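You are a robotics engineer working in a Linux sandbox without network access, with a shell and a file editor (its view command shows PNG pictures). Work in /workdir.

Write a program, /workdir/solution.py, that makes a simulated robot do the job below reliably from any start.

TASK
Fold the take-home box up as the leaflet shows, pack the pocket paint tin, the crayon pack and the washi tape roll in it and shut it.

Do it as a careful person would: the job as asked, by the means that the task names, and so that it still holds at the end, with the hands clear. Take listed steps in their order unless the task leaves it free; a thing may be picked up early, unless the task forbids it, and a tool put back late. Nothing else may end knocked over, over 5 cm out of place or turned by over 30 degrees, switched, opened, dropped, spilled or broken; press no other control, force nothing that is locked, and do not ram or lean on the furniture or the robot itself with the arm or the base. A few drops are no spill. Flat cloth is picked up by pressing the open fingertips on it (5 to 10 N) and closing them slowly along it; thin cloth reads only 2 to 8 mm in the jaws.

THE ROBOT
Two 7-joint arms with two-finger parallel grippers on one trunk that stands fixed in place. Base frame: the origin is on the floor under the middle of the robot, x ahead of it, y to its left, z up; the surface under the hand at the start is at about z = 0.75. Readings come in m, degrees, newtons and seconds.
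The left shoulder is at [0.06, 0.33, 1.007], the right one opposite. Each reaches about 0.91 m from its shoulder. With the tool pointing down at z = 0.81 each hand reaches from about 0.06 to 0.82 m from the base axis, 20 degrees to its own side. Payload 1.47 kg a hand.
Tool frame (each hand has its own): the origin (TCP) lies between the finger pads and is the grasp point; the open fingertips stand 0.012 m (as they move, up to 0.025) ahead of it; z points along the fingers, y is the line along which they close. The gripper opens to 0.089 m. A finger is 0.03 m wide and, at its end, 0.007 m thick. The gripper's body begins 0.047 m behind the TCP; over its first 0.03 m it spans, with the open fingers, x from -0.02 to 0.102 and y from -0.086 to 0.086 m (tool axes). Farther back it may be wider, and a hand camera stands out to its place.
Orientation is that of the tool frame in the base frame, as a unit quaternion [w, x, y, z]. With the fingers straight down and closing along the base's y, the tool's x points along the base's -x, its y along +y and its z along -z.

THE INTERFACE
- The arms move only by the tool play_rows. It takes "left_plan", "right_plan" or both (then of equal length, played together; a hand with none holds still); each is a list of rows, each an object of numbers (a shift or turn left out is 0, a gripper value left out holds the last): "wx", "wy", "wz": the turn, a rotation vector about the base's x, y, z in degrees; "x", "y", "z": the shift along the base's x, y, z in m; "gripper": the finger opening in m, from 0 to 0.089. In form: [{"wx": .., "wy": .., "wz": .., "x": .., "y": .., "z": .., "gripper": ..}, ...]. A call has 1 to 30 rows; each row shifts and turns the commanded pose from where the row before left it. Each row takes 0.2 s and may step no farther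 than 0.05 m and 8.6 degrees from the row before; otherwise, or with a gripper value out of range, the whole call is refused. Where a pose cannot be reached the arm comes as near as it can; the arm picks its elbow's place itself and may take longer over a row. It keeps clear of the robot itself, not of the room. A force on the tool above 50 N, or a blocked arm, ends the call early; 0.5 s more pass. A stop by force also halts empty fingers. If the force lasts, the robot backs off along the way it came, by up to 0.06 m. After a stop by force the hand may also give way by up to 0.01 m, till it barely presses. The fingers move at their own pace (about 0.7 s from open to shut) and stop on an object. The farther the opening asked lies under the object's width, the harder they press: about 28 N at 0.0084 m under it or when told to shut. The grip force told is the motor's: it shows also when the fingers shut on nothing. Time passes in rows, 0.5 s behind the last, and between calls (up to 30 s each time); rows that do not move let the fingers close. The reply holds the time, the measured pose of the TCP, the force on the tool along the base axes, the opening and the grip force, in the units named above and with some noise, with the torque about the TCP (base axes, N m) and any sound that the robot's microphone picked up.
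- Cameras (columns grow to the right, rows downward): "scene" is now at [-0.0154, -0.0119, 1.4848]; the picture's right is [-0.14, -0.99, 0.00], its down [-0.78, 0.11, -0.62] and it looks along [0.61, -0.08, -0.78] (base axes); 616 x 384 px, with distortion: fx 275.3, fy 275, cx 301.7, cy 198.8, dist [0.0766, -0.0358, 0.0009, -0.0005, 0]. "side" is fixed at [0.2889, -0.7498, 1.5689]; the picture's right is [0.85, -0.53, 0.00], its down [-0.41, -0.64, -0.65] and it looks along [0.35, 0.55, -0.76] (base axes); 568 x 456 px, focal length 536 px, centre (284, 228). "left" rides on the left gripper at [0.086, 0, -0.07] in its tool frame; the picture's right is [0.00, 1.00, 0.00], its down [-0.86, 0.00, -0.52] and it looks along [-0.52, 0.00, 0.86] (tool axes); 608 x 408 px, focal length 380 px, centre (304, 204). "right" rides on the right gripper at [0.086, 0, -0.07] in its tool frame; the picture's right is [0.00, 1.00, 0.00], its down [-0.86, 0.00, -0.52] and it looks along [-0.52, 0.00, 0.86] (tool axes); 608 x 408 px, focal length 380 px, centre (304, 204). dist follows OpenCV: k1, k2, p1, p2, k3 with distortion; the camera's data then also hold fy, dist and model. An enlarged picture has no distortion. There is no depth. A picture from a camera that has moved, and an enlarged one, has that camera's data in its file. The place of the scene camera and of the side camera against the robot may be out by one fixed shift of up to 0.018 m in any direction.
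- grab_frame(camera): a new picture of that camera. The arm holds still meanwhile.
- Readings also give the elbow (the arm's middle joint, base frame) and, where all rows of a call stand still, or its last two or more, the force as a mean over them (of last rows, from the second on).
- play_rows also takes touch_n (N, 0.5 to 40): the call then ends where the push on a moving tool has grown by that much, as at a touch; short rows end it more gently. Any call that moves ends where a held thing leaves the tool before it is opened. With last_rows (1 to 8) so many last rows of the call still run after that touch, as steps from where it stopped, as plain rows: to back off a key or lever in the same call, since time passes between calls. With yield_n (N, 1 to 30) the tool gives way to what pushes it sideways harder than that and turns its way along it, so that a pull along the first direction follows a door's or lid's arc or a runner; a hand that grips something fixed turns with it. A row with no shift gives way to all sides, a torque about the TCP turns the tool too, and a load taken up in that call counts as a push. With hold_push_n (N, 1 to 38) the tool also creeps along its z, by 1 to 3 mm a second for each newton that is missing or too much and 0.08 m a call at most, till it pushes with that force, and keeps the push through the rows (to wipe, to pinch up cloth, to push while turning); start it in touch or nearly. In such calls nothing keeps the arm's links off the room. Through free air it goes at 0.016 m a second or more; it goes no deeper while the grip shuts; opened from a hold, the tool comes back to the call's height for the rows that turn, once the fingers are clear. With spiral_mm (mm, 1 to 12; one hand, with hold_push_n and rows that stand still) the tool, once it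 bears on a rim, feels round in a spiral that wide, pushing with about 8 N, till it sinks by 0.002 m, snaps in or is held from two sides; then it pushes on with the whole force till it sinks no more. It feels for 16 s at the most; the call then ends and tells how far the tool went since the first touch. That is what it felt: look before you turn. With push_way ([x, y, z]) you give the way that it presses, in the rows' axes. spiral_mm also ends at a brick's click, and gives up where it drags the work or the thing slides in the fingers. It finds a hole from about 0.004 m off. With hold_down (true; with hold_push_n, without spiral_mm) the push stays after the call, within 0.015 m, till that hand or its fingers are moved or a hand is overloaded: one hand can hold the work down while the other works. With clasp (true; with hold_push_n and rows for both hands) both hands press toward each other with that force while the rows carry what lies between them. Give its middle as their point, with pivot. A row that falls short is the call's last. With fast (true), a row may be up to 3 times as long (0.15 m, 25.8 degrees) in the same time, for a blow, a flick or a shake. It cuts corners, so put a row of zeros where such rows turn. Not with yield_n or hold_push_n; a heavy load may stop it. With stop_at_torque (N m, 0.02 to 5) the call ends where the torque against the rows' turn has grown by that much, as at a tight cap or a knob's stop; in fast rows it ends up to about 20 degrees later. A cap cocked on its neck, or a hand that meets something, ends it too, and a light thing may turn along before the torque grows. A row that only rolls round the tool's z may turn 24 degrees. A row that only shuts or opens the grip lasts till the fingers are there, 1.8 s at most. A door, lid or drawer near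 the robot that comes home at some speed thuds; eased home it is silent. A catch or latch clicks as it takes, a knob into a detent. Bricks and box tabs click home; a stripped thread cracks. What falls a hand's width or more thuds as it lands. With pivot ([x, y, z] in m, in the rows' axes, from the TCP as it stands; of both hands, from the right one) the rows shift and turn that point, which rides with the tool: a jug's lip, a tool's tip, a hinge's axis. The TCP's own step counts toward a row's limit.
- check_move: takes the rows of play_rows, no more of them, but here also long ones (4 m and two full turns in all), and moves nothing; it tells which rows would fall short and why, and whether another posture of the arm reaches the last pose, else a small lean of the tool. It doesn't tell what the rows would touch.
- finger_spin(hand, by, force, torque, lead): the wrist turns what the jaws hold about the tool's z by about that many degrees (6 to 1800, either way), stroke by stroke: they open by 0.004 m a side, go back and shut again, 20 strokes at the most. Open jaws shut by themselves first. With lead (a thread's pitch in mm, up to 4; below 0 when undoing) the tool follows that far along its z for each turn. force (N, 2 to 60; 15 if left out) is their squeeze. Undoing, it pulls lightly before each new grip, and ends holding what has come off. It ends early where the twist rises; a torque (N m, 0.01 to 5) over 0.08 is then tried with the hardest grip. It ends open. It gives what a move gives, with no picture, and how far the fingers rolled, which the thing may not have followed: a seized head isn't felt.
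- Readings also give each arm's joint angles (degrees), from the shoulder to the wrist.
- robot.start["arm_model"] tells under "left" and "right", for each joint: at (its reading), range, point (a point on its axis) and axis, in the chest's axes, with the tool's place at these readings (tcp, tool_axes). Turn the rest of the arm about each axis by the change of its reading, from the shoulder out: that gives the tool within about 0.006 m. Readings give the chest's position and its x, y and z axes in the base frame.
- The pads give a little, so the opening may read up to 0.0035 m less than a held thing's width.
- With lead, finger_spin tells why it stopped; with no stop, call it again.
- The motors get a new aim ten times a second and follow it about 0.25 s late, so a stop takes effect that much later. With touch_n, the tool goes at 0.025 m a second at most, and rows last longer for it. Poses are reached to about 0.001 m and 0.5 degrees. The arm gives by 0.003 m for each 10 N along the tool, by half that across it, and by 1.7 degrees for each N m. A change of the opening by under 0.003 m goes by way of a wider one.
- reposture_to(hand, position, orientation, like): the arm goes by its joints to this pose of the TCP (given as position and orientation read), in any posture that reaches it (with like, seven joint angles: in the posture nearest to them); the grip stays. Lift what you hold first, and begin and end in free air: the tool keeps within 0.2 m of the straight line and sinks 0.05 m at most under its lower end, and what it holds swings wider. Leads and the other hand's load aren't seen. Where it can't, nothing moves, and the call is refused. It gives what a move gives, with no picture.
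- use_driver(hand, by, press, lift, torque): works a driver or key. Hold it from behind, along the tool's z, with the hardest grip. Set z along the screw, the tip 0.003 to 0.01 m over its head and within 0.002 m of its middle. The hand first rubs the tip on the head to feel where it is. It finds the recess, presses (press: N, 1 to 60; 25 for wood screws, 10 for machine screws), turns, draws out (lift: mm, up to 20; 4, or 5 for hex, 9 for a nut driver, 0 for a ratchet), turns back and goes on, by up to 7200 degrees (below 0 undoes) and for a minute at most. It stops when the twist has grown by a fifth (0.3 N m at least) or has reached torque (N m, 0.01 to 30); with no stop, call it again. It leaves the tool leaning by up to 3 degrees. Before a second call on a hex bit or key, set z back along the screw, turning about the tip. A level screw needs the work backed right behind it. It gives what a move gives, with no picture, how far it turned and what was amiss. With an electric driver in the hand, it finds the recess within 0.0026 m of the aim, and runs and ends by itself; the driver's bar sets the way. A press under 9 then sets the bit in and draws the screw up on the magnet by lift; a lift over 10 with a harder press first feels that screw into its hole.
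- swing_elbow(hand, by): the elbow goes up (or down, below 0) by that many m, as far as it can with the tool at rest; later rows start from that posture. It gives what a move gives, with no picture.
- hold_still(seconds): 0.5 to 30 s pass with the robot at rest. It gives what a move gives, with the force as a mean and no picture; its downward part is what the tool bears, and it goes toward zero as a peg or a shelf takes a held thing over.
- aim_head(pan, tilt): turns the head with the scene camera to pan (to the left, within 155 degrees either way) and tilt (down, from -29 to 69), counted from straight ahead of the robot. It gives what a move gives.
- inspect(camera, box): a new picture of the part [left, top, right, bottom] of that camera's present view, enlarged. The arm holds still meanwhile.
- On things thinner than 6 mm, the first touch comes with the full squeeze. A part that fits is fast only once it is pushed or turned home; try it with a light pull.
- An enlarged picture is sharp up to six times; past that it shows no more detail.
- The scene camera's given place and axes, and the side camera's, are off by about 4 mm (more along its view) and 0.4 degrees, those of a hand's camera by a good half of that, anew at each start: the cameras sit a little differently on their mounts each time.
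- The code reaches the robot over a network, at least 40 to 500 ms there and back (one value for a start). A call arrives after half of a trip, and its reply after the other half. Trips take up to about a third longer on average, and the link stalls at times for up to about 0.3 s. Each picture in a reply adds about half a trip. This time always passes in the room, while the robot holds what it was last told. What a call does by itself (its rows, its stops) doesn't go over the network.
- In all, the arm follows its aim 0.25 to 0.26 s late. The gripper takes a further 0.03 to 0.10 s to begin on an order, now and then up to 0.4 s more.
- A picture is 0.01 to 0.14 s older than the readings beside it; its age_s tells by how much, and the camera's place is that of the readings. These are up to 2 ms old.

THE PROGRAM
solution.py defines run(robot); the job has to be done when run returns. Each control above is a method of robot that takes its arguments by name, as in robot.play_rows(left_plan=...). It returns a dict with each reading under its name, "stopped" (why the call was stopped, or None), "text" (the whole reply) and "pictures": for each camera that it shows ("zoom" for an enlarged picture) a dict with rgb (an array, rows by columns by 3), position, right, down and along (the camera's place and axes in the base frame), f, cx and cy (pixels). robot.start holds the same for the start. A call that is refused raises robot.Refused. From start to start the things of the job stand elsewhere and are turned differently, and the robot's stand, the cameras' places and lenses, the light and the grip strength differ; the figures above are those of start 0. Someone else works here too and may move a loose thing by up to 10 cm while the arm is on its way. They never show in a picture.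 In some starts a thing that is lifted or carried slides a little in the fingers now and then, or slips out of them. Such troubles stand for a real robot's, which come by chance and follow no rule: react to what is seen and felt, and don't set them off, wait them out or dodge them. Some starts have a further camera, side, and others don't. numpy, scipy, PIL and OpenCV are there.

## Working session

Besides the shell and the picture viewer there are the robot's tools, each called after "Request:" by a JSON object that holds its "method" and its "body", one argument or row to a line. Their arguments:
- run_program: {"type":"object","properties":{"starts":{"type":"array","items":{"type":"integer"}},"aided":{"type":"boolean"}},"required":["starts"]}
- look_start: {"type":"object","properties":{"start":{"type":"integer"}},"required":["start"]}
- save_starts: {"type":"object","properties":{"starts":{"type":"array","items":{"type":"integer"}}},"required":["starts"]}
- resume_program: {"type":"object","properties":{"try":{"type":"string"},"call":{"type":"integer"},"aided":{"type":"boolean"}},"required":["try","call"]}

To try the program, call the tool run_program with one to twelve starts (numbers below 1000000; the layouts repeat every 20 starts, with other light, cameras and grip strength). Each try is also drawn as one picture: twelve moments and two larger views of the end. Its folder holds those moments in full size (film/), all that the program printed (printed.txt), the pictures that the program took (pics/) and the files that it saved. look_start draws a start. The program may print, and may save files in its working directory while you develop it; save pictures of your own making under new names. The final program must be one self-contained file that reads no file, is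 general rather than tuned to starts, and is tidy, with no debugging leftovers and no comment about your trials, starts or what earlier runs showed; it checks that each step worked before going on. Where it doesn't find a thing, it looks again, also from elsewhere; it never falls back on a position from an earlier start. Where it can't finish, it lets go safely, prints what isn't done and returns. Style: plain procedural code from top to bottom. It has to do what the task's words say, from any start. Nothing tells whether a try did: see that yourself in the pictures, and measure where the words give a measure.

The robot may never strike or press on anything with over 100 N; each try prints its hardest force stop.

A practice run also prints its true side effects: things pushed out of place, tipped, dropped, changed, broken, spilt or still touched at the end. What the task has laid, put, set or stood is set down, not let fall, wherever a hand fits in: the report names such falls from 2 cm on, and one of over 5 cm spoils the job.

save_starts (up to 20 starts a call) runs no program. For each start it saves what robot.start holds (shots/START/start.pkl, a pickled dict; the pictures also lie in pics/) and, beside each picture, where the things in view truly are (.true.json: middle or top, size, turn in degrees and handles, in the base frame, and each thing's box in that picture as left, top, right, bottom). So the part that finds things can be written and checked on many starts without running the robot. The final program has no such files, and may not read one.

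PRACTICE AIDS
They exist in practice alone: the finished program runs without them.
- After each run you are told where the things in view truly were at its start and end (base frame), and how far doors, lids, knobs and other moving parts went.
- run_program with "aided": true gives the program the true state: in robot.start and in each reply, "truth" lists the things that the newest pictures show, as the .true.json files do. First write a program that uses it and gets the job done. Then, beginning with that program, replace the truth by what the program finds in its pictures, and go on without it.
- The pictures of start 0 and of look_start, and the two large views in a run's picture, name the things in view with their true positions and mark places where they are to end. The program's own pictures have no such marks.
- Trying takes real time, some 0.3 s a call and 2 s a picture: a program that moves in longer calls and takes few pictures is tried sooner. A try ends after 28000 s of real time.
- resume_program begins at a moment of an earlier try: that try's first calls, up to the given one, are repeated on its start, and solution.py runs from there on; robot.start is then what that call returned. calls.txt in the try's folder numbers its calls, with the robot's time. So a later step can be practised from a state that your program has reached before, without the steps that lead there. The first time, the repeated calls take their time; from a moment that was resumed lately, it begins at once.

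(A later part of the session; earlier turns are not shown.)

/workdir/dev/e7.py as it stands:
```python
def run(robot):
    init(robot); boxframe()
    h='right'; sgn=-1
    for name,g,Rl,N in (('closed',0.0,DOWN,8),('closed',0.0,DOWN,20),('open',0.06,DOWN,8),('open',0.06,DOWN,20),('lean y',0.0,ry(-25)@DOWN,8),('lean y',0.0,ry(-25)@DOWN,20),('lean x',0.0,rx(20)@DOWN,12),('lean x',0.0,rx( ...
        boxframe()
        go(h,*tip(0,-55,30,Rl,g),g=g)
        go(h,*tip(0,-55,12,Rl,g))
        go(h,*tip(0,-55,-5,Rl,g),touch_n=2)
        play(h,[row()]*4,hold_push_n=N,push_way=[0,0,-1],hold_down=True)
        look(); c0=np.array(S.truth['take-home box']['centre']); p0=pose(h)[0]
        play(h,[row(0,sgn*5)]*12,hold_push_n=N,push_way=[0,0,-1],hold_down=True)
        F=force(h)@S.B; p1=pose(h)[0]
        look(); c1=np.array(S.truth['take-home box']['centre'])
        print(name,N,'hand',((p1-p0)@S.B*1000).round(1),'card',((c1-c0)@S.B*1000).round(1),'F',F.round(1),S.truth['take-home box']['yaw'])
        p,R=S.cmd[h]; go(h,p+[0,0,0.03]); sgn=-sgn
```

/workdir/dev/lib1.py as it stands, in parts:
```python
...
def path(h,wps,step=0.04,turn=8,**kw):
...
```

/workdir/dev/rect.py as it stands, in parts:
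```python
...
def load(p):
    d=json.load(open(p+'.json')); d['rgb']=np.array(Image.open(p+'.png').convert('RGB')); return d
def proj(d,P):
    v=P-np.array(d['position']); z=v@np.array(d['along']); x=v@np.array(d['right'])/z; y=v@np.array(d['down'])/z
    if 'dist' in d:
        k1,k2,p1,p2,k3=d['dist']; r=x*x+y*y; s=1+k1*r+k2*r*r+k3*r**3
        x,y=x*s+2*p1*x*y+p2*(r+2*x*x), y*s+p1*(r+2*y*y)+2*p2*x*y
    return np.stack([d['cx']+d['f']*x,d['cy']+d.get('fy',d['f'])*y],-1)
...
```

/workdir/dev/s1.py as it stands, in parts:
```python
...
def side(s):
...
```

View /workdir/pics/m.png

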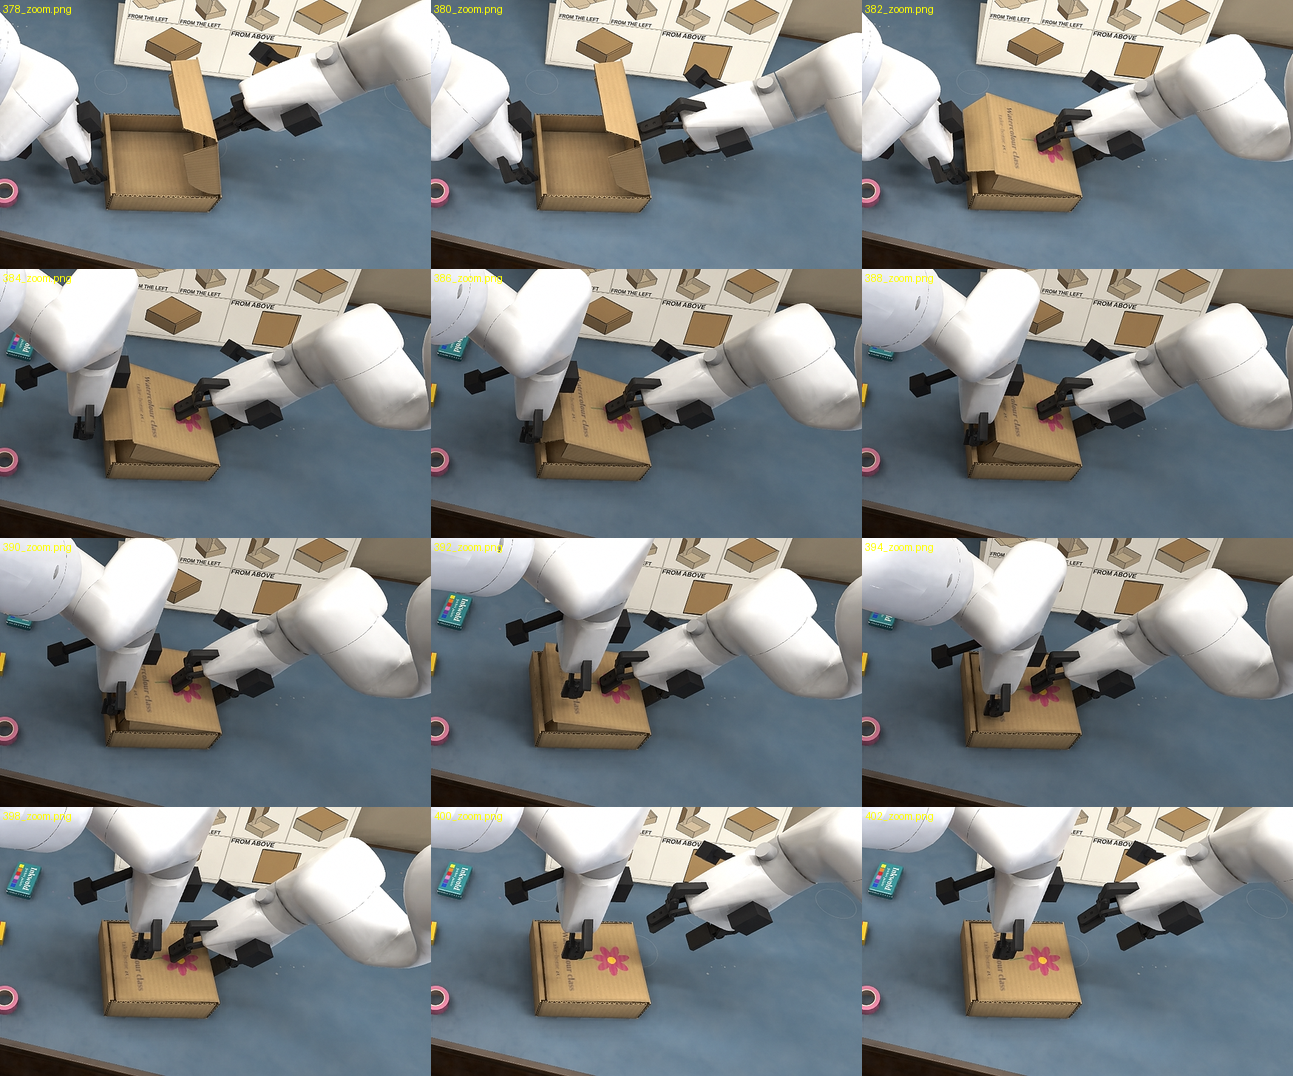

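```bash
cd /workdir; for f in dev/e[1-8].py; do echo "## $f"; grep -n "def run" -A14 $f | cut -c1-170 | head -18; done | head -120; for r in runs/00[5-9]* runs/01[0-2]*; do echo $r; head -c 500 $r/printed.txt | cut -c1-200| head -5; done
```

```text
## dev/e1.py
1:def run(robot):
2-    init(robot)
3-    b=S.truth['take-home box']; c=np.array(b['centre']); 
4-    t0=time.time()
5-    # camera straight down over the blank
6-    Rc=ry(31.2)@DOWN
7-    for i,(dy,hz) in enumerate([(0.08,0.30),(-0.2,0.30)]):
8-        cam=np.array([c[0]+0.03,c[1]+dy,0.75+hz])
9-        r=go('right',cam-Rc@np.array([0.086,0,-0.07]),Rc)
10-        print(r['text'], r['pictures'].keys(), time.time()-t0)
11-        r=note(robot.grab_frame(camera='right')); print(r['text'], time.time()-t0)
12-    # look at the left gripper
13-    go('right',[0.45,-0.3,1.05],DOWN)
14-    go('left',[0.45,0.0,0.9],DOWN)
15-    r=robot.aim_head(pan=0,tilt=50); print(r['text'], r['pictures'].keys())
## dev/e2.py
1:def run(robot):
2-    init(robot); boxframe()
3-    RL=rx(-20)@DOWN
4-    go('left',*tip(45,10,60,RL),g=0.0)
5-    go('left',*tip(45,10,12,RL))
6-    r=go('left',*tip(45,10,0,RL),touch_n=3)
7-    play('left',[{}]*5,hold_push_n=25,hold_down=True,push_way=[0,0,-1]); rp('left')
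8-    look(); boxframe()
9-    RR=rz(0)@DOWN
10-    Y=-5
11-    go('right',*tip(-158,Y,60,RR),g=0.0)
12-    go('right',*tip(-158,Y,8,RR))
13-    go('right',*tip(-158,Y,-4,RR),touch_n=2); rp('right')
14-    go('right',*tip(-152,Y,-0.6,RR)); rp('right')
15-    play('right',[{}]*3,hold_push_n=12,push_way=vB(1,0,0)); rp('right'); rp('left')
## dev/e3.py
1:def run(robot):
2-    init(robot); boxframe()
3-    go('left',[0.4,0.35,1.05],DOWN)
4-    X,Y=-110,-390
5-    def probe(R,g,off,name):
6-        go('right',*tip(X,Y,40,R,g,off),g=g)
7-        go('right',*tip(X,Y,16,R,g,off))
8-        go('right',*tip(X,Y,-5,R,g,off),touch_n=2,step=0.002)
9-        note(robot.play_rows(right_plan=[{}]*5,hold_push_n=3,push_way=[0,0,-1]))
10-        p,Rm=pose('right'); n=Rm.T@np.array([0,0,-1.])
11-        w=S.r['right_grip_width']
12-        print(name,'g',w,'dir',n.round(3),'support',round((p[2]-TZ)*1000,2),'model',round((n@(np.array([0,0,ahead(w)])+np.array(off)/1000))*1000,2),'F',force('right'))
13-        S.cmd['right']=pose('right')
14-        go('right',*tip(X,Y,40,R,g,off))
15-    for g in (0.0,0.02,0.05,0.089): probe(DOWN,g,(0,0,0),'flat')
## dev/e4.py
1:def run(robot):
2-    init(robot); boxframe()
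3-    go('left',*camto('left',W(-110,330,150),W(-110,0,30)))
4-    Y=0
5-    R0=rz(-90)@DOWN
6-    print(R0)
7-    g0=0.068; g1=0.052
8-    tilt=-3.2
9-    R=ry(tilt)@R0
10-    xc=-106.5
11-    go('right',*tip(xc,Y,50,R,g0),g=g0)
12-    go('right',*tip(xc,Y,8,R,g0))
13-    go('right',*tip(xc,Y,-4,R,g0),touch_n=2); rp('right')
14-    play('right',[{}]*5,hold_push_n=18,push_way=[0,0,-1]); rp('right'); print(S.r['right_wrist_torque'])
15-    look('left',P=W(-100,Y,40),half=0.06); angles()
## dev/e5.py
1:def run(robot):
2-    init(robot); boxframe()
3-    Y=-40
4-    RN=ry(2)@DOWN; RF=ry(-2)@DOWN
5-    def N(x,z): return tip(-x,Y,z,RN,0,(-15,0,0))
6-    def F(x,z): return tip(x,Y,z,RF,0,(15,0,0))
7-    go('right',*F(143,150),g=0.0)
8-    go('left',*N(143,150),g=0.0)
9-    go2(N(143,8),F(143,8))
10-    go('right',*F(143,-4),touch_n=2)
11-    go('left',*N(143,-4),touch_n=2)
12-    def both(pts,**kw):
13-        path2([{'left':N(x,z),'right':F(x,z)} for x,z in pts],**kw)
14-        a,b=tipB('left'),tipB('right'); print(pts[-1],'L',(a[0]+15).round(1),a[2].round(1),(force('left')@S.B).round(1),'R',(b[0]-15).round(1),b[2].round(1),(force('ri
15-        look(); angles()
## dev/e6.py
6:def run(robot):
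7-    init(robot); boxframe()
8-    go('right',*tip(-150,-60,120,DOWN),g=0.0)
9-    RH=rx(-25)@DOWN
10-    go('left',*tip(10,20,120,RH),g=0.0)
11-    go('left',*tip(10,20,10,RH)); go('left',*tip(10,20,-5,RH),touch_n=2); rp('left')
12-    for s in (-1,1):
13-        hold('left',35,(-8*s,0))
14-        Rp=ry(2*s)@DOWN; Y=-15
15-        def F(x,z): return tip(s*x,Y,z,Rp,0,(15*s,0,0))
16-        go('right',*F(145,90)); go('right',*F(145,6)); go('right',*F(145,-4),touch_n=2); rp('right','table')
17-        go('right',*F(141,-0.3)); go('right',*F(125,-0.3),touch_n=3); rp('right','edge')
18-        go('right',*F(119,-0.3),step=0.003); rp('right','pre'); rp('left')
19-        path('right',[F(81.4+38*cd(a),38*sd(a)) for a in (6,12,18,24,30,36,42,48)],step=0.005); rp('right','arc');  rp('left'); look(); angles()
20-        path('right',[F(81.4+58*cd(40),58*sd(40)),F(140,30),F(140,5)],step=0.01);  look(); angles()
## dev/e7.py
1:def run(robot):
2-    init(robot); boxframe()
3-    h='right'; sgn=-1
4-    for name,g,Rl,N in (('closed',0.0,DOWN,8),('closed',0.0,DOWN,20),('open',0.06,DOWN,8),('open',0.06,DOWN,20),('lean y',0.0,ry(-25)@DOWN,8),('lean y',0.0,ry(-25)@DOWN
5-        boxframe()
6-        go(h,*tip(0,-55,30,Rl,g),g=g)
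7-        go(h,*tip(0,-55,12,Rl,g))
8-        go(h,*tip(0,-55,-5,Rl,g),touch_n=2)
9-        play(h,[row()]*4,hold_push_n=N,push_way=[0,0,-1],hold_down=True)
10-        look(); c0=np.array(S.truth['take-home box']['centre']); p0=pose(h)[0]
11-        play(h,[row(0,sgn*5)]*12,hold_push_n=N,push_way=[0,0,-1],hold_down=True)
12-        F=force(h)@S.B; p1=pose(h)[0]
13-        look(); c1=np.array(S.truth['take-home box']['centre'])
14-        print(name,N,'hand',((p1-p0)@S.B*1000).round(1),'card',((c1-c0)@S.B*1000).round(1),'F',F.round(1),S.truth['take-home box']['yaw'])
15-        p,R=S.cmd[h]; go(h,p+[0,0,0.03]); sgn=-sgn
## dev/e8.py
1:def run(robot):
2-    init(robot); boxframe()
3-    Y=-40; H={-1:'left',1:'right'}
4-    def P(s,x,z,t=2): return tip(s*x,Y,z,ry(-t*s)@DOWN,0,(15*s,0,0))
5-    def face(s):
6-        p,R=pose(H[s]); q=toB(p+R@[0.015*s,0,ahead(0)]); return np.array([s*q[0],q[2]])
7-    def st(txt):
runs/005_start18
 left tip [40.2 50.4 12.9] F [-0.2  0.6  1.1] g 0.0003
STOP left stopped in row 1 (left hand): the force on the tool changed by as much as was asked; the commanded pose now lies on the row's line, as far along as the tool got
 left tip [39.7 50.7  9.4] F [-0.1  0.8  0.6] g 0.0003
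 left tip [40.8 49.7  8.8] F [-5.9  3.3 14.9] g 0.0003
_joint angles: [35.6, -9.8, 4.1, 109.7, 0.7, 80.0, -140.5]
runs/006_start18
STOP left stopped in row 1 (left hand): the force on the tool changed by as much as was asked; the c
 left tip [40.  50.6  9.4] F [-0.6 -0.7  0.2] g 0.0003
 left tip [40.3 50.   9. ] F [-6.2  4.  17.9] g 0.0003
 right tip [-159.5  -20.     6.8] F [-0.9  0.8  0.4] g 0.0
STOP right stopped in row 1 (right hand): the force on the tool changed by as much as was asked; the 
runs/007_start18
Traceback (most recent call last):
runs/008_start18
flat g 0.0 dir [0.004 0.    1.   ] support 24.4 model 24.22 F [1.1 1.1 1.9]
flat g 0.0203 dir [-0.006 -0.     1.   ] support 25.3 model 24.95 F [-1.5 -0.5  2.5]
flat g 0.0499 dir [0.002 0.    1.   ] support 22.9 model 22.59 F [-0.8 -0.4  0.3]
flat g 0.0888 dir [0.002 0.    1.   ] support 12.2 model 12.04 F [-1.9  0.7  3.9]
rx5 g 0.0501 dir [-0.004 -0.088  0.996] support 25.4 model 24.67 F [-0.4 -0.4  1.3]
runs/009_start18
 left tip [47.1 29.2  3.4] F [-6.9  7.8 25.9] g 0.0003
 right tip [-157.7  -10.3    0.1] F [-0.1 -0.9 -0.3] g 0.0
 right tip [-152.   -10.6    0.3] F [-1.1 -0.5  1.1] g 0.0
 right tip [-148.1  -11.4    0.2] F [-8.7 -0.6  3.2] g 0.0
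 left tip [47.1 30.7  3.4] F [-4.7  5.1 25.6] g 0.0003
runs/010_start18
[[-0.  1.  0.]
 [ 1.  0.  0.]
 [ 0.  0. -1.]]
 right tip [-107.2    0.6    2.2] F [-0.1 -1.4  1.4] g 0.0677
 right tip [-107.9    0.6    1.5] F [-5.1 -4.6 19.7] g 0.0707
runs/011_start18
  >> the left wrist leant on something, up to 17 N
  >> stops so far: 1
STOP left stopped in row 16 (left hand): the arm was blocked (hand on something outside); the commanded pose is now the measured one
[[-0.  1.  0.]
 [ 1.  0.  0.]
runs/012_start18
 left tip [47.8  8.7  3. ] z [ 0.   -0.35 -0.94] F [-8.3  6.  24.3] g 0.0003 22.7
 right tip [-157.9   -5.8    0.4] z [-0.  0. -1.] F [-0.9 -0.9  0.9] g 0.0 22.6
 right tip [-151.9   -5.     0.3] z [ 0.01  0.   -1.  ] F [-0.9  0.2  2.9] g 0.0 22.5
 right tip [-146.8   -5.6    0.1] z [-0. -0. -1.] F [-9.6 -1.6  5.3] g 0.0 22.2
 left tip [49.6  8.9  3.2] z [ 0.01 -0.35 -0.94] F [-3.4  3.9 24.1] g 0.0003 22.9
```

```bash
cd /workdir; grep -l "'card'" runs/*/solution.py; for r in $(grep -l "'card'" runs/*/solution.py); do cut -c1-200 $(dirname $r)/printed.txt | head -30; done; grep -n "for name,g" dev/e7.py
```

```text
runs/017_start13/solution.py
closed 8 hand [  1.7 -57.9   0. ] card [  3.  -40.2   0. ] F [-2.3  3.6  9.3] -169.0
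STOP stopped in row 8 (right hand): the force on the tool passed its limit at 50 N (the readings are from after the stop); the commanded pose is now the measured one
closed 20 hand [ 4.4 28.4  0.4] card [ 4.4 22.6  0. ] F [-0.8  0.2  0.8] -170.0
open 8 hand [  2.  -56.3   0.1] card [  2.5 -31.9   0. ] F [-0.5  5.3  7.8] -171.0
STOP right stopped in row 1 (right hand): the held thing left the tool; the commanded pose is now the measured one
open 20 hand [ 4.1 52.8 -0.1] card [ 5.4 40.7  0. ] F [-0.8 -7.5 19. ] -172.0
STOP right stopped in row 1 (right hand): the held thing left the tool; the commanded pose is now the measured one
lean y 8 hand [  1.  -57.7   0.1] card [  2.9 -36.8   0. ] F [-2.2  3.5  8. ] -173.0
STOP stopped in row 12 (right hand): the force on the tool passed its limit at 50 N (the readings are from after the stop); the commanded pose is now the measured one
lean y 20 hand [ 3.6 52.2  0.6] card [ 6.2 42.6  0. ] F [ 0.7 -0.7  1.1] -174.0
lean x 12 hand [  1.4 -54.8   0.1] card [  3.4 -44.6   0. ] F [ 0.2  4.7 11.8] -175.0
lean x 12 hand [ 2.6 56.5  0. ] card [ 5.4 49.7  0. ] F [-0.7 -4.2 10.2] -176.0
4:    for name,g,Rl,N in (('closed',0.0,DOWN,8),('closed',0.0,DOWN,20),('open',0.06,DOWN,8),('open',0.06,DOWN,20),('lean y',0.0,ry(-25)@DOWN,8),('lean y',0.0,ry(-25)@DOWN,20),('lean x',0.0,rx(20)@DOWN,12),('lean x',0.0,rx(20)@DOWN,12)):
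```

```bash
cd /workdir; ls shots | tr '\n' ' '; cat dev/top.py | head -30; python - <<'EOF'
import json,glob,pickle,numpy as np
for n in range(20):
    T={}
    for f in glob.glob(f'shots/{n}/pics/*.true.json'):
        d=json.load(open(f))
        for t in (d if isinstance(d,list) else d.get('things',d.get('truth'))): T[t['name']]=t
    if n==0: print(T['take-home box'],T['box leaflet'],T['washi tape roll'])
    f=lambda k: (tuple(T[k]['centre']),T[k]['yaw']) if k in T else None
    print(n,f('take-home box'),'tin',f('pocket paint tin'),'cr',f('crayon pack'),'tape',f('washi tape roll'),'lf',f('box leaflet'))
EOF
```

```text
0 1 10 11 12 13 14 15 16 17 18 19 2 3 4 5 6 7 8 9 import sys; sys.path.insert(0,'dev')
from rect import *
import pickle,glob
tiles=[]
for s in range(20):
    d=pickle.load(open(f'shots/{s}/start.pkl','rb'))['pictures']['scene']
    k=250
    X,Y=np.meshgrid(np.arange(1.0,0.0,-1/k),np.arange(0.55,-0.85,-1/k),indexing='ij')
    uv=(proj(d,np.dstack([X,Y,np.full(X.shape,0.75)]))-0.5).astype(np.float32)
    im=cv2.remap(d['rgb'],uv[...,0],uv[...,1],cv2.INTER_LINEAR)
    px=lambda x,y:(int((0.55-y)*k),int((1-x)*k))
    cv2.circle(im,px(0.06,0.33),int(0.72*k),(255,255,0),1); cv2.circle(im,px(0.06,-0.33),int(0.72*k),(0,255,255),1)
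    cv2.drawMarker(im,px(0.5,0),(255,0,0),0,8); cv2.putText(im,str(s),(3,20),0,0.7,(255,0,0),2)
    tiles.append(im)
Image.fromarray(np.vstack([np.hstack(tiles[i*4:i*4+4]) for i in range(5)])).save('pics/top.png')Traceback (most recent call last):
  File "<stdin>", line 7, in <module>
KeyError: 'box leaflet'
```

```bash
cd /workdir; python - <<'EOF'
import json,glob,pickle,numpy as np
for n in range(20):
    T={}
    for f in glob.glob(f'shots/{n}/pics/*.true.json'):
        d=json.load(open(f))
        for t in (d if isinstance(d,list) else d.get('things',d.get('truth'))): T[t['name']]=t
    if n==17: print([T.get(k) for k in ('take-home box','washi tape roll','take-home box lid','crayon pack')])
    f=lambda k: (*[int(1000*x) for x in T[k]['centre']],int(T[k]['yaw'])) if k in T else None
    print(n,f('take-home box'),'tin',f('pocket paint tin'),'cr',f('crayon pack'),'tape',f('washi tape roll'),'lf',f('box leaflet'))
d=pickle.load(open('shots/3/start.pkl','rb')); print({k:(v if k!='rgb' else v.shape) for k,v in d['pictures']['scene'].items()}); print(d.keys())
EOF
```

```text
0 (626, -220, 751, -179) tin (510, 98, 759, 156) cr (786, 158, 759, -171) tape (634, 47, 759, -111) lf None
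1 (473, -179, 751, 141) tin (453, 156, 759, -111) cr (603, 113, 759, -110) tape (384, 69, 759, -89) lf None
2 (533, -229, 751, -164) tin (550, 133, 759, -97) cr (700, -55, 759, -79) tape (468, 24, 759, -5) lf None
3 (555, -304, 751, -179) tin (383, 116, 759, -26) cr (497, 159, 759, -34) tape (548, -50, 759, -12) lf None
4 (510, -161, 751, -161) tin (434, 136, 759, -32) cr (727, 46, 759, -42) tape (593, 108, 759, 42) lf None
5 (506, -105, 751, -172) tin (598, 121, 759, 28) cr (393, 154, 759, 177) tape (354, 72, 759, -161) lf None
6 (329, -9, 751, 177) tin (358, 286, 759, -119) cr (534, 259, 759, -67) tape (545, 153, 759, 142) lf None
7 (469, -135, 751, 164) tin (474, 206, 759, 72) cr (673, 220, 759, 165) tape (373, 112, 759, 45) lf None
8 (521, -175, 751, 175) tin (538, 287, 759, -56) cr (581, 148, 759, -72) tape (493, 88, 759, 75) lf None
9 (473, -188, 751, 172) tin (507, 240, 759, -123) cr (544, 82, 759, -95) tape (415, 90, 759, -125) lf None
10 (516, -171, 751, 155) tin (467, 125, 759, -51) cr (692, 108, 759, -137) tape (629, 201, 759, 63) lf None
11 (430, -298, 751, -169) tin (390, 173, 759, -114) cr (566, -51, 759, 10) tape (297, -18, 759, 42) lf None
12 (452, -82, 751, -166) tin (487, 203, 759, 154) cr (686, 113, 759, -118) tape (363, 160, 759, -82) lf None
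13 (565, -163, 751, -170) tin (445, 148, 759, -5) cr (614, 158, 759, 79) tape (561, 303, 759, -30) lf None
14 (447, -215, 751, 164) tin (424, 73, 759, 156) cr (539, 148, 759, 42) tape (320, 80, 759, 12) lf None
15 (534, -188, 751, -176) tin (459, 109, 759, 85) cr (596, 254, 759, 3) tape (615, 70, 759, -56) lf None
16 (397, -87, 751, 158) tin (412, 322, 759, -126) cr (562, 312, 759, 35) tape (351, 167, 759, -43) lf (721, -158, 883, -92)
[{'name': 'take-home box', 'centre': [0.426, -0.091, 0.751], 'size': [0.163, 0.173, 0.003], 'yaw': -176.0, 'tilt': 0, 'foot_top_z': [0.75, 0.753], 'box': [0, 7, 84, 187]}, {'name': 'washi tape roll', 'centre': [0.328, 0.152, 0.759], 'size': [0.046, 0.046, 0.019], 'yaw': -96.0, 'tilt': 0, 'foot_top_z': [0.75, 0.769], 'box': [173, 0, 234, 27]}, None, {'name': 'crayon pack', 'centre': [0.458, 0.234, 0.759], 'size': [0.09, 0.042, 0.018], 'yaw': 96.0, 'tilt': 0, 'foot_top_z': [0.75, 0.768], 'box': [256, 118, 353, 173]}]
17 (426, -91, 751, -176) tin (600, 184, 759, 176) cr (458, 234, 759, 96) tape (328, 152, 759, -96) lf (721, -187, 883, -88)
18 (437, -2, 751, -179) tin (483, 270, 759, -160) cr (258, 113, 759, -72) tape (317, 206, 759, -91) lf None
19 (582, -269, 751, 165) tin (568, 116, 759, -138) cr (687, 10, 759, 154) tape (515, 12, 759, -104) lf None
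{'position': array([-0.0234, -0.021 ,  1.4778]), 'right': array([-0.2576, -0.9663,  0.    ]), 'down': array([-0.8048,  0.2145, -0.5534]), 'along': array([ 0.5347, -0.1425, -0.8329]), 'f': 246.1, 'cx': 301.7, 'cy': 198.8, 'fy': 245.9, 'dist': array([ 0.0766, -0.0358,  0.0009, -0.0005,  0.    ]), 'model': 'radial', 'age_s': 0.049, 'rgb': (384, 616, 3)}
dict_keys(['stopped', 'text', 't', 'left_position', 'left_orientation', 'left_contact_force', 'left_wrist_torque', 'left_grip_width', 'left_gripper_force', 'left_joint angles', 'left_elbow', 'right_position', 'right_orientation', 'right_contact_force', 'right_wrist_torque', 'right_grip_width', 'right_gripper_force', 'right_joint angles', 'right_elbow', 'chest position', 'chest axes', 'head pan, tilt', 'pictures', 'arm_model'])
```

```bash
cd /workdir; cat > dev/col.py <<'EOF'
import sys; sys.path.insert(0,'dev')
from rect import *
import pickle,glob
def truth(n):
    T={}
    for f in glob.glob(f'shots/{n}/pics/*.true.json'):
        d=json.load(open(f))
        for t in (d if isinstance(d,list) else d.get('things',d.get('truth'))): T[t['name']]=t
    return T
if __name__=='__main__':
  for n in range(20):
    P=pickle.load(open(f'shots/{n}/start.pkl','rb'))['pictures']; T=truth(n); d=P['scene']
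    im=d['rgb'].astype(float)+4
    def at(p,r=2):
        u,v=proj(d,np.array(p)).astype(int); c=np.median(im[v-r:v+r+1,u-r:u+r+1].reshape(-1,3),0); return '%5.2f %5.2f %3d|'%(np.log(c[0]/c[2]),np.log(c[1]/c[2]),c.max())
    b=np.array(T['take-home box']['centre'])
    a=np.log(im[...,0]/im[...,2]); m=a<-0.3; c=np.median(im[m],0)
    print('%2d'%n,'table %5.2f %5.2f %3d|'%(np.log(c[0]/c[2]),np.log(c[1]/c[2]),c.max()),at(b),*[at(T[k]['centre']) for k in ('pocket paint tin','crayon pack','washi tape roll')],'side' in P,d['f'],P['left']['f'],P['left']['rgb'].shape)
EOF
python dev/col.py
```

```text
 0 table -0.54  0.08 134|  0.54  0.34 220| -0.31  0.03 175|  0.80  0.70 199|  0.23 -0.20 103| True 275.3 380.5 (408, 608, 3)
 1 table -0.55  0.11 118|  0.60  0.35 205| -0.36  0.05 129|  1.15  0.84 205|  0.20  0.05  77| True 258.6 380.5 (408, 608, 3)
 2 table -0.35 -0.14 104|  0.47  0.29 177| -0.10 -0.15 122|  0.32  0.05 118|  0.37 -0.23 129| True 265.1 380.5 (408, 608, 3)
 3 table -0.57  0.10 137|  0.56  0.34 226| -0.63 -0.04 141|  1.32  1.13 237|  0.15 -0.13 144| True 246.1 380.5 (408, 608, 3)
 4 table -0.59 -0.03 115|  0.52  0.31 210| -0.30 -0.01 176|  1.33  1.03 235|  0.30 -0.13 206| True 315.7 380.5 (408, 608, 3)
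 5 table -0.56  0.11 133|  0.56  0.35 214| -0.39  0.04 159|  1.55  1.31 198|  0.30 -0.06 180| True 281.4 380.5 (408, 608, 3)
 6 table -0.54  0.14 155|  0.60  0.38 234| -0.41 -0.06 148|  0.89  0.63 166|  0.38 -0.15 146| True 303.1 380.5 (408, 608, 3)
 7 table -0.52  0.03 123|  0.54  0.36 182| -0.37  0.05 152|  0.86  0.81 187|  0.18  0.02  73| True 279.5 380.5 (408, 608, 3)
 8 table -0.52  0.12 141|  0.59  0.36 232| -0.36  0.06 167|  1.15  0.94 241|  0.23  0.06  87| True 286.8 380.5 (408, 608, 3)
 9 table -0.53 -0.03  95|  0.53  0.34 170| -0.60  0.00 104|  0.99  0.74 142|  0.25 -0.08 146| True 282.8 380.5 (408, 608, 3)
10 table -0.56  0.12 138|  0.55  0.35 221| -0.26  0.05 182|  0.42  0.01 172|  0.31 -0.01 191| True 265.4 380.5 (408, 608, 3)
11 table -0.36 -0.13 125|  0.45  0.30 197|  0.00 -0.16 137|  1.39  1.22 212|  0.31 -0.05 203| True 294.6 380.5 (408, 608, 3)
12 table -0.56  0.12 126|  0.59  0.37 201| -0.34  0.05 140|  1.29  1.04 228|  0.37  0.11 104| True 281.6 380.5 (408, 608, 3)
13 table -0.57  0.07 112|  0.57  0.36 193|  0.50  0.40 142|  1.77  1.48 159|  0.38 -0.21 129| True 259.6 380.5 (408, 608, 3)
14 table -0.55  0.12 123|  0.62  0.39 170| -0.70  0.03 119|  1.45  1.16 239|  0.41 -0.08 156| True 246.4 380.5 (408, 608, 3)
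15 table -0.56  0.08 112|  0.55  0.36 189| -0.35  0.04 130|  0.10 -0.10 101|  0.32 -0.11 177| True 288.8 380.5 (408, 608, 3)
16 table -0.35 -0.15 115|  0.49  0.31 177| -0.51 -0.03 133|  1.05  0.74 220|  0.31 -0.12 178| True 267.2 380.5 (408, 608, 3)
17 table -0.34 -0.12 118|  0.50  0.33 175|  0.20 -0.03 117|  0.04  0.45 165|  0.27 -0.11 202| True 265.0 380.5 (408, 608, 3)
18 table -0.57  0.08 125|  0.56  0.37 188| -0.44  0.03 162|  1.25  1.05 230|  0.22  0.03  75| True 266.5 380.5 (408, 608, 3)
19 table -0.52 -0.07 111|  0.50  0.32 192| -0.48  0.03 142|  1.22  1.02 206|  0.15  0.05  71| True 306.6 380.5 (408, 608, 3)
```

```bash
mkdir -p /workdir/src; cd /workdir; cat > src/a_head.py <<'EOF'
"""Fold the take-home box, pack the paint tin, the crayons and the tape roll in it, and shut it.

Lengths are in mm and angles in degrees. Box coordinates start on the table under the middle of
the box's base: x points away from the robot, y toward the front wall, z up. Creased card springs
back by nearly half, so every crease is bent well past the angle at which it is to rest.
"""
import re

import cv2
import numpy as np
from scipy.spatial.transform import Rotation

TABLE = 750.0
DOWN = np.diag([-1.0, 1.0, -1.0])
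SHOULDER = {'left': np.array([60.0, 330.0, 1007.0]), 'right': np.array([60.0, -330.0, 1007.0])}
STOW = {'left': np.array([330.0, 430.0, 1040.0]), 'right': np.array([330.0, -500.0, 1040.0])}
JOINT_STIFFNESS = np.array([550.0, 780.0, 1200.0, 2000.0, 260.0, 220.0, 70.0])
SIDE = {-1: 'near', 1: 'far'}
END = {-1: 'back', 1: 'front'}


def both_halves(points):
    return points + [(-x, y) for x, y in reversed(points)]


# Each panel of the flat blank: the panel it hangs on, a point of its crease, the way it extends, its outline.
PANELS = {
    'base': (None, (0, 0), (0, 1), both_halves([(81.4, -86.6), (81.4, 86.6)])),
    'front wall': ('base', (0, 86.6), (0, 1), both_halves([(83, 86.6), (83, 139.7)])),
    'wall top': ('front wall', (0, 139.7), (0, 1), both_halves([(79, 139.7), (79, 146.6)])),
    'inner wall': ('wall top', (0, 146.6), (0, 1),
                   both_halves([(79, 146.6), (76, 198), (62, 198), (61, 201), (29, 201), (28, 198)])),
    'back wall': ('base', (0, -86.6), (0, -1), both_halves([(81.4, -86.6), (81.4, -139.4)])),
    'lid': ('back wall', (0, -139.4), (0, -1), both_halves([(77, -139.4), (77, -302.5)])),
    'flap': ('lid', (0, -302.5), (0, -1), both_halves([(72, -302.5), (61, -347)])),
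}
for s in SIDE:
    PANELS[f'{SIDE[s]} side'] = ('base', (s * 81.4, 0), (s, 0), [
        (s * x, y) for x, y in ((81.4, -83.3), (134.8, -83.3), (134.8, 83.3), (81.4, 83.3))])
    PANELS[f'{SIDE[s]} wing'] = ('lid', (s * 77, 0), (s, 0), [
        (s * x, y) for x, y in ((77, -146), (83, -147), (93, -153), (101, -162), (110, -176), (122, -195),
                                (122, -278), (77, -296))])
    for e in END:
        PANELS[f'{SIDE[s]} {END[e]} ear'] = (f'{SIDE[s]} side', (0, e * 83.3), (0, e), [
            (s * x, e * y) for x, y in ((85, 83.3), (133, 83.3), (133, 123), (123, 143), (85, 143))])

# Each item: length, width, height, and its place in the box.
ITEMS = {
    'paint tin': (80, 50, 18, (-30, -32)),
    'crayon pack': (90, 42, 18, (32, -27)),
    'tape roll': (46, 46, 19, (-18, 42)),
}

link = {}   # the robot, its latest readings and a picture that gives the scene camera's view
aim = {}    # the commanded pose of each hand
model = {}  # the box's place, the angle of each crease and the mounting errors of the cameras


# ---------------------------------------------------------------- geometry

def sin(angle):
    return np.sin(np.radians(angle))


def cos(angle):
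    return np.cos(np.radians(angle))


def turn(axis, angle):
    return Rotation.from_rotvec(np.array(axis, float) * angle, degrees=True).as_matrix()


def rx(angle):
    return turn((1, 0, 0), angle)


def ry(angle):
    return turn((0, 1, 0), angle)


def rz(angle):
    return turn((0, 0, 1), angle)


def from_box(point):
    return np.array([model['x'], model['y'], TABLE]) + np.asarray(point, float) @ rz(model['yaw']).T


def to_box(point):
    return (point - np.array([model['x'], model['y'], TABLE])) @ rz(model['yaw'])


def panel_frames(state):
    """The turn and shift that take each panel's flat outline to its place in the base frame."""
    frames = {'base': (rz(state['yaw']), np.array([state['x'], state['y'], TABLE + 1.5]))}
    for name, (parent, crease, way, _) in PANELS.items():
        if parent:
            rotation, shift = frames[parent]
            fold, pivot = turn((way[1], -way[0], 0), state[name]), np.array([*crease, 0.0])
            frames[name] = (rotation @ fold, shift + rotation @ (pivot - fold @ pivot))
    return frames


EOF
cat > src/b_motion.py <<'EOF'
# ---------------------------------------------------------------- moving the arms

def call(control, **arguments):
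    reply = getattr(link['robot'], control)(**arguments)
    if 'left_position' in reply:
        link['now'] = reply
    return reply


def pose(hand):
    w, x, y, z = link['now'][hand + '_orientation']
    return np.array(link['now'][hand + '_position']) * 1000, Rotation.from_quat([x, y, z, w]).as_matrix()


def opening(hand):
    return link['now'][hand + '_grip_width'] * 1000


def force(hand):
    """The force on the tool in box axes."""
    return np.array(link['now'][hand + '_contact_force']) @ rz(model['yaw'])


def finger_length(gap):
    """How far the fingertips stand ahead of the TCP at this opening."""
    return np.sqrt(55.0 ** 2 - (gap / 2 - 8.985) ** 2) - 30.04


def tips(point, rotation, gap=0.0, edge=0.0):
    """The waypoint that puts the fingertips at a point of the box; edge moves that spot along the tool's x."""
    rotation = rz(model['yaw']) @ rotation
    return from_box(point) - rotation @ [edge, 0, finger_length(gap)], rotation, gap


def tips_now(hand):
    position, rotation = pose(hand)
    return to_box(position + rotation[:, 2] * finger_length(opening(hand)))


def split(start, waypoints, step, swing):
    """Poses along straight lines through the waypoints, at most one step and one swing apart."""
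    position, rotation = start
    poses = []
    for goal, goal_rotation, gap in waypoints:
        change = Rotation.from_matrix(goal_rotation @ rotation.T).as_rotvec(degrees=True)
        count = max(1, int(np.ceil(max(np.linalg.norm(goal - position) / step, np.linalg.norm(change) / swing))))
        poses += [(position + (goal - position) * i / count, turn(change, i / count) @ rotation, gap)
                  for i in range(1, count + 1)]
        position, rotation = goal, goal_rotation
    return poses


def move(hand, waypoints, step=40, swing=8, **options):
    """Move through waypoints (position, rotation, opening). Tells 'done', 'touched' or 'lost' (a held thing)."""
    poses, outcome = split(aim[hand], waypoints, step, swing), 'done'
    while poses:
        poses = split(aim[hand], poses[:1], 45, 8.3) + poses[1:]
        position, rotation = aim[hand]
        rows = []
        for goal, goal_rotation, gap in poses[:30]:
            change = Rotation.from_matrix(goal_rotation @ rotation.T).as_rotvec(degrees=True)
            rows.append(dict(zip(('x', 'y', 'z', 'wx', 'wy', 'wz'), map(float, [*(goal - position) / 1000, *change]))))
            if gap is not None and gap != link.get(hand + ' gap'):
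                rows[-1]['gripper'] = float(gap) / 1000
                link[hand + ' gap'] = gap
            position, rotation = goal, goal_rotation
        reply = call('play_rows', **{hand + '_plan': rows}, **options)
        stopped = reply['stopped'] or ''
        if not stopped and 'out of reach' not in reply['text']:
            aim[hand], poses = (position, rotation), poses[30:]
            continue
        link[hand + ' gap'] = None
        aim.update({name: pose(name) for name in aim})
        if 'as much as was asked' in stopped:
            return 'touched'
        if 'held thing left' not in stopped:
            raise RuntimeError(f'the {hand} hand could not go on: {stopped or "out of reach"}')
        poses, outcome = poses[int(re.search(r'row (\d+)', stopped).group(1)) - 1:], 'lost'
    return outcome


def grip(hand, gap):
    call('play_rows', **{hand + '_plan': [{'gripper': gap / 1000}]})
    link[hand + ' gap'] = gap


def shifted(hand, shift, gap=None):
    """The waypoint that lies by a shift in base axes from the commanded pose."""
    return aim[hand][0] + shift, aim[hand][1], gap


def stow(hand, yaw=0.0, gap=0.0):
    """Raise the hand, take it aside and give the arm a plain posture, with the tool turned by yaw."""
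    position, rotation = aim[hand]
    if position[2] < TABLE + 190:
        move(hand, [shifted(hand, [0, 0, TABLE + 190 - position[2]])])
    level = np.degrees(np.arctan2(-rotation[0, 1], rotation[1, 1]))
    move(hand, [(STOW[hand], rz(level) @ DOWN, None)], step=48)
    grip(hand, gap)
    offset = STOW[hand] - SHOULDER[hand]
    bearing = np.degrees(np.arctan2(offset[1], offset[0]))
    swivel, roll = (-bearing, yaw - bearing - 180) if hand == 'left' else (bearing, bearing - yaw - 180)
    x, y, z, w = Rotation.from_matrix(rz(yaw) @ DOWN).as_quat()
    call('reposture_to', hand=hand, position=(STOW[hand] / 1000).tolist(), orientation=[w, x, y, z],
         like=[swivel, -20, 0, 125, 0, 75, float(np.clip(roll, -174, 174))])
    aim[hand] = pose(hand)


EOF
cat > src/c_see.py <<'EOF'
# ---------------------------------------------------------------- seeing the box

def project(shot, points, state):
    """Pixel places of base-frame points, with the camera's mounting errors taken out."""
    error = np.array([state.get((shot['camera'], i), 0.0) for i in range(6)])
    axes = np.array([shot['right'], shot['down'], shot['along']]).T
    seen = ((points - np.array(shot['position']) * 1000) @ axes - error[:3]) @ turn(error[3:], 1)
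    x, y = seen[..., 0] / seen[..., 2], seen[..., 1] / seen[..., 2]
    if shot.get('dist') is not None:
        k1, k2, p1, p2, k3 = shot['dist']
        r2 = x * x + y * y
        scale = 1 + r2 * (k1 + r2 * (k2 + r2 * k3))
        x, y = (x * scale + 2 * p1 * x * y + p2 * (r2 + 2 * x * x), y * scale + 2 * p2 * x * y + p1 * (r2 + 2 * y * y))
    return np.stack([shot['cx'] + shot['f'] * x, shot['cy'] + shot.get('fy', shot['f']) * y], -1) - 0.5


def sample(image, pixels):
    pixels = pixels.astype(np.float32)
    return cv2.remap(image, pixels[..., 0], pixels[..., 1], cv2.INTER_LINEAR)


def sort_colours(shot, camera):
    """Add the camera's name and a map that is 1 on card, -1 on the blue table and 0 on all else."""
    rgb = cv2.GaussianBlur(shot['rgb'].astype(np.float32), (0, 0), 0.8) + 4
    warmth, green = np.log(rgb[..., 0] / rgb[..., 2]), np.log(rgb[..., 1] / rgb[..., 2])
    card = (warmth > 0.3) & (green > 0.4 * warmth) & (rgb[..., 0] > 35)
    table = (warmth < -0.15) & (rgb[..., 2] > 35)
    return dict(shot, camera=camera, kind=card.astype(np.float32) - table, red_less_blue=rgb[..., 0] - rgb[..., 2])


def photo(camera):
    return sort_colours(call('grab_frame', camera=camera)['pictures'][camera], camera)


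def close_up(points):
    """An enlarged picture from the scene camera that holds these base-frame points."""
    pixels = project(link['scene'], np.array(points), model)
    height, width = link['scene']['kind'].shape
    middle, half = (pixels.max(0) + pixels.min(0)) / 2, (pixels.max(0) - pixels.min(0)) / 2 + 8
    half = np.array([width, height]) * min(0.5, max(half[0] / width, half[1] / height, 1 / 12))
    middle = np.clip(middle, half, [width, height] - half)
    box = [int(round(value)) for value in (*(middle - half), *(middle + half))]
    return sort_colours(call('inspect', camera='scene', box=box)['pictures']['zoom'], 'scene')


def corners(state):
    """The corners of each panel's two faces in the base frame."""
    return [np.array([(x, y, face) for x, y in PANELS[name][3]]) @ rotation.T + shift
            for name, (rotation, shift) in panel_frames(state).items() for face in (-1.5, 1.5)]


def silhouette(shot, state):
    mask = np.zeros(shot['kind'].shape, np.uint8)
    for polygon in corners(state):
        cv2.fillPoly(mask, [np.round(project(shot, polygon, state) * 8).astype(np.int32)], 1, shift=3)
    return mask


def rim_points():
    """Points along all outlines: the panel of each, its flat place, and its edge's direction and outward side."""
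    names, points, ways, outs = [], [], [], []
    for name, (_, _, _, outline) in PANELS.items():
        outline = np.array(outline, float)
        sense = np.sign(cv2.contourArea(outline.astype(np.float32), oriented=True))
        for start, end in zip(outline, np.roll(outline, -1, 0)):
            length = np.linalg.norm(end - start)
            way = (end - start) / length
            for along in np.arange(4, length - 3, 5):
                names.append(list(PANELS).index(name))
                points.append([*(start + way * along), 0])
                ways.append([*way, 0])
                outs.append([way[1] * sense, -way[0] * sense, 0])
    return np.array(names), np.array(points), np.array(ways), np.array(outs)


RIM_PANEL, RIM_POINT, RIM_WAY, RIM_OUT = rim_points()


def rim_pixels(shot, state, flat):
    rotations, shifts = (np.array(part)[RIM_PANEL] for part in zip(*panel_frames(state).values()))
    return project(shot, np.einsum('nij,nj->ni', rotations, flat) + shifts, state)


def match_rim(shot, span):
    """Pair the model's outline with the nearest steps from card to table in the picture."""
    pixels = rim_pixels(shot, model, RIM_POINT)
    way, out, up = (rim_pixels(shot, model, RIM_POINT + step) - pixels for step in (RIM_WAY, RIM_OUT, [0, 0, 1]))
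    normal = way[:, ::-1] * [1, -1] / np.linalg.norm(way, axis=1)[:, None]
    normal *= np.sign((normal * out).sum(1))[:, None]
    flat = RIM_POINT + np.outer(np.sign((normal * up).sum(1)), [0, 0, 1.5])
    pixels = rim_pixels(shot, model, flat)
    lines = pixels[:, None] + np.arange(-span - 4, span + 5)[:, None] * normal[:, None]
    kind, colour = sample(shot['kind'], lines), sample(shot['red_less_blue'], lines)
    drop = colour[:, 3:-5] - colour[:, 5:-3]
    fitting = drop * (kind[:, :-8] > 0.5) * (kind[:, 8:] < -0.5)
    best = np.clip(np.argmax(fitting, 1), 1, 2 * span - 1)
    before, peak, after = (drop[np.arange(len(best)), best + i] for i in (-1, 0, 1))
    offset = best - span + np.clip((before - after) / np.minimum(2 * (before + after - 2 * peak), -1e-6), -1, 1)
    free = sample(silhouette(shot, model).astype(np.float32), (pixels + 3 * normal)[:, None])[:, 0] < 0.3
    return flat, normal, pixels + offset[:, None] * normal, free & (fitting.max(1) > 8)


def fit_model(shots, spreads, spans=(14, 8, 4, 4)):
    """Fit the model's named values, each within its spread, to the pictures. Tells how many rim points agree."""
    keys, prior = list(spreads), np.array([model[key] for key in spreads])
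    spread = np.array(list(spreads.values()), float)
    for span in spans:
        matches = [match_rim(shot, span) for shot in shots]

        def misses(values):
            state = {**model, **dict(zip(keys, values))}
            return np.concatenate([((rim_pixels(shot, state, flat) - found) * normal).sum(1)[good]
                                   for shot, (flat, normal, found, good) in zip(shots, matches)])

        values = np.array([model[key] for key in keys])
        miss = misses(values)
        slopes = np.array([(misses(values + nudge) - miss) / 0.05 for nudge in np.eye(len(keys)) * 0.05]).T
        step = np.zeros(len(keys))
        for _ in range(6):
            weighted = slopes.T / (1 + ((miss + slopes @ step) / (span / 4)) ** 2) / 4
            step = np.linalg.solve(weighted @ slopes + np.diag(spread ** -2),
                                   (prior - values) / spread ** 2 - weighted @ miss)
        model.update(zip(keys, values + step))
    return int((np.abs(miss + slopes @ step) < 2).sum())


# The table from above, in cells of CELL mm: rows run along x, columns along y.
CELL = 3.0
GRID = np.stack(np.meshgrid(np.arange(100, 1100, CELL), np.arange(-1000, 750, CELL), indexing='ij'), -1)


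def from_above(shot, image, height=0.0):
    points = np.dstack([GRID, np.full(GRID.shape[:2], TABLE + height)])
    return sample(image, project(shot, points, model))


def cells(polygons):
    """The cells that these polygons in the base frame cover."""
    mask = np.zeros(GRID.shape[:2], np.uint8)
    for polygon in polygons:
        places = (np.array(polygon)[:, :2] - GRID[0, 0])[:, ::-1] / CELL
        cv2.fillPoly(mask, [np.round(places * 8).astype(np.int32)], 1, shift=3)
    return mask


def find_table(shot):
    """The cells of the table top: the hull of the largest blue patch."""
    blue = (from_above(shot, shot['kind']) < -0.5).astype(np.uint8)
    _, labels, sizes, _ = cv2.connectedComponentsWithStats(cv2.morphologyEx(blue, cv2.MORPH_OPEN, np.ones((3, 3))))
    patch = (labels == 1 + np.argmax(sizes[1:, cv2.CC_STAT_AREA])).astype(np.uint8)
    return cv2.fillConvexPoly(np.zeros_like(patch), cv2.convexHull(cv2.findNonZero(patch)), 1)


def search_box(shot, yaws):
    """Find the box anywhere on the table, in its present shape, at one of these turns."""
    seen = from_above(shot, shot['kind']) * link['table']
    eye, home = np.array(shot['position']) * 1000, np.array([model['x'], model['y']])
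    best = -np.inf
    for yaw in yaws:
        shadow = [eye + (polygon - eye) * (eye[2] - TABLE) / (eye[2] - polygon[:, 2:])
                  for polygon in corners({**model, 'yaw': yaw})]
        mask = cells(shadow)
        left, top, width, height = cv2.boundingRect(mask)
        scores = cv2.matchTemplate(seen, mask[top:top + height, left:left + width].astype(np.float32), cv2.TM_CCORR)
        _, score, _, (column, row) = cv2.minMaxLoc(scores)
        if score > best:
            best, found = score, (*(home + np.array([row - top, column - left]) * CELL), yaw)
    model.update(zip(('x', 'y', 'yaw'), found))


EOF
cat > dev/off.py <<'EOF'
import sys,glob,json,pickle,time; sys.path.insert(0,'dev')
import numpy as np
from PIL import Image
np.set_printoptions(precision=2,suppress=True,linewidth=200)
for f in sorted(glob.glob('src/[a-y]_*.py')): exec(compile(open(f).read(),f,'exec'))
from col import truth
def loadpic(p,cam):
    d=json.load(open(p+'.json')); d['rgb']=np.array(Image.open(p+'.png').convert('RGB')); return sort_colours(d,cam)
def truepose(T):
    names={'base':'','front wall':' front wall','back wall':' back wall','far side':' left side','near side':' right side','lid':' lid','wall top':' wall top'}
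    A=[];B=[]
    for k,v in names.items():
        t=T.get('take-home box'+v)
        if t:
            o=np.array(PANELS[k][3]); A.append((o.max(0)+o.min(0))/2); B.append(np.array(t['centre'][:2])*1000)
    A=np.array(A);B=np.array(B); a=A-A.mean(0); b=B-B.mean(0)
    y=np.degrees(np.arctan2((a[:,0]*b[:,1]-a[:,1]*b[:,0]).sum(),(a*b).sum()))
    return np.array([*(B.mean(0)-rz(y)[:2,:2]@A.mean(0)),y])
def draw(shot,span=4):
    im=shot['rgb'].copy(); flat,n,found,good=match_rim(shot,span); px=rim_pixels(shot,model,flat)
    for p,g in zip(px,good):
        if 0<=p[0]<im.shape[1]-1 and 0<=p[1]<im.shape[0]-1: im[int(round(p[1])),int(round(p[0]))]=(0,255,0) if g else (255,0,0)
    return im
def reset():
    model.clear(); model.update({k:0.0 for k in PANELS},x=500.0,y=-100.0,yaw=0.0); model.update({(c,i):0.0 for c in ('scene','right') for i in range(6)})
EOF
cat > dev/o1.py <<'EOF'
exec(open('dev/off.py').read())
for n in range(20):
    P=pickle.load(open(f'shots/{n}/start.pkl','rb'))['pictures']; reset(); t0=time.time()
    sh=sort_colours(P['scene'],'scene'); link['table']=find_table(sh); search_box(sh,range(-60,61,3)); c=[model[k] for k in('x','y','yaw')]
    k=fit_model([sh],dict(x=30,y=30,yaw=5),(4,4,3))
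    tp=truepose(truth(n)); xs=GRID[link['table']>0]
    print(n,np.array(c)-tp,np.array([model[k] for k in('x','y','yaw')])-tp,k,'table',xs.min(0),xs.max(0),round(time.time()-t0,1))
EOF
python dev/o1.py
```

```text
0 [23.95 -3.38 -1.22] [20.72 -2.52 -0.38] 205 table [ 436. -835.] [1054.  335.] 0.4
1 [-11.97  -1.91  -0.04] [-12.08  -1.61  -0.1 ] 190 table [ 307. -772.] [910. 380.] 0.3
2 [ 9.09 -2.54 -0.98] [12.1  -0.45  0.78] 197 table [ 427. -286.] [1036.  332.] 0.3
3 [-21.98   8.77   2.16] [-19.61  10.49   0.55] 259 table [ 298. -874.] [901. 290.] 0.3
4 [  5.43 -19.9   -0.9 ] [  2.42 -16.89  -0.25] 219 table [ 367. -808.] [ 988. -214.] 0.3
5 [12.19  2.03  0.61] [14.51  2.88 -0.01] 255 table [ 331. -784.] [946.  53.] 0.3
6 [18.09 -7.16  0.42] [19.49 -8.11 -0.2 ] 178 table [ 235. -745.] [847. 428.] 0.3
7 [  0.78 -10.09  -1.9 ] [ 0.05 -8.75 -0.31] 223 table [ 316. -790.] [925. 374.] 0.3
8 [-9.31 -6.05 -0.68] [-11.02  -2.76  -0.2 ] 205 table [ 358. -736.] [ 961. -433.] 0.3
9 [-18.29  16.02  -0.82] [-21.17  18.43  -0.1 ] 181 table [ 349. -760.] [949. 395.] 0.3
10 [-9.53 -7.34 -2.06] [ -9.64 -12.88  -0.69] 192 table [ 361. -256.] [973. 371.] 0.3
11 [12.51 -6.32  1.17] [12.92 -5.97  0.36] 280 table [ 274. -895.] [892. 284.] 0.3
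12 [-15.51  -0.03   0.51] [-15.22   1.07   0.01] 236 table [ 307. -298.] [910. 431.] 0.3
13 [16.14 11.66 -1.37] [13.34 10.82 -0.17] 257 table [ 382. -718.] [991. 446.] 0.3
14 [ 7.59 16.03  0.59] [ 9.91 14.84 -0.35] 253 table [ 277. -814.] [880. 350.] 0.3
15 [-1.07 15.79 -1.07] [-3.2  16.66 -0.06] 257 table [ 364. -766.] [973. 401.] 0.3
16 [-2.26  8.16  0.9 ] [ 0.4   8.8  -0.05] 197 table [ 265. -679.] [886. 494.] 0.3
17 [-10.   -15.18  -1.01] [-10.25 -12.59  -0.24] 282 table [ 256. -838.] [862. 317.] 0.4
18 [-8.86  7.05 -0.73] [-11.43   6.57  -0.03] 228 table [ 208. -727.] [817. 110.] 0.5
19 [-7.33 -2.34  0.23] [-7.4  -2.61 -0.2 ] 184 table [ 406. -439.] [1030.  287.] 0.4
```

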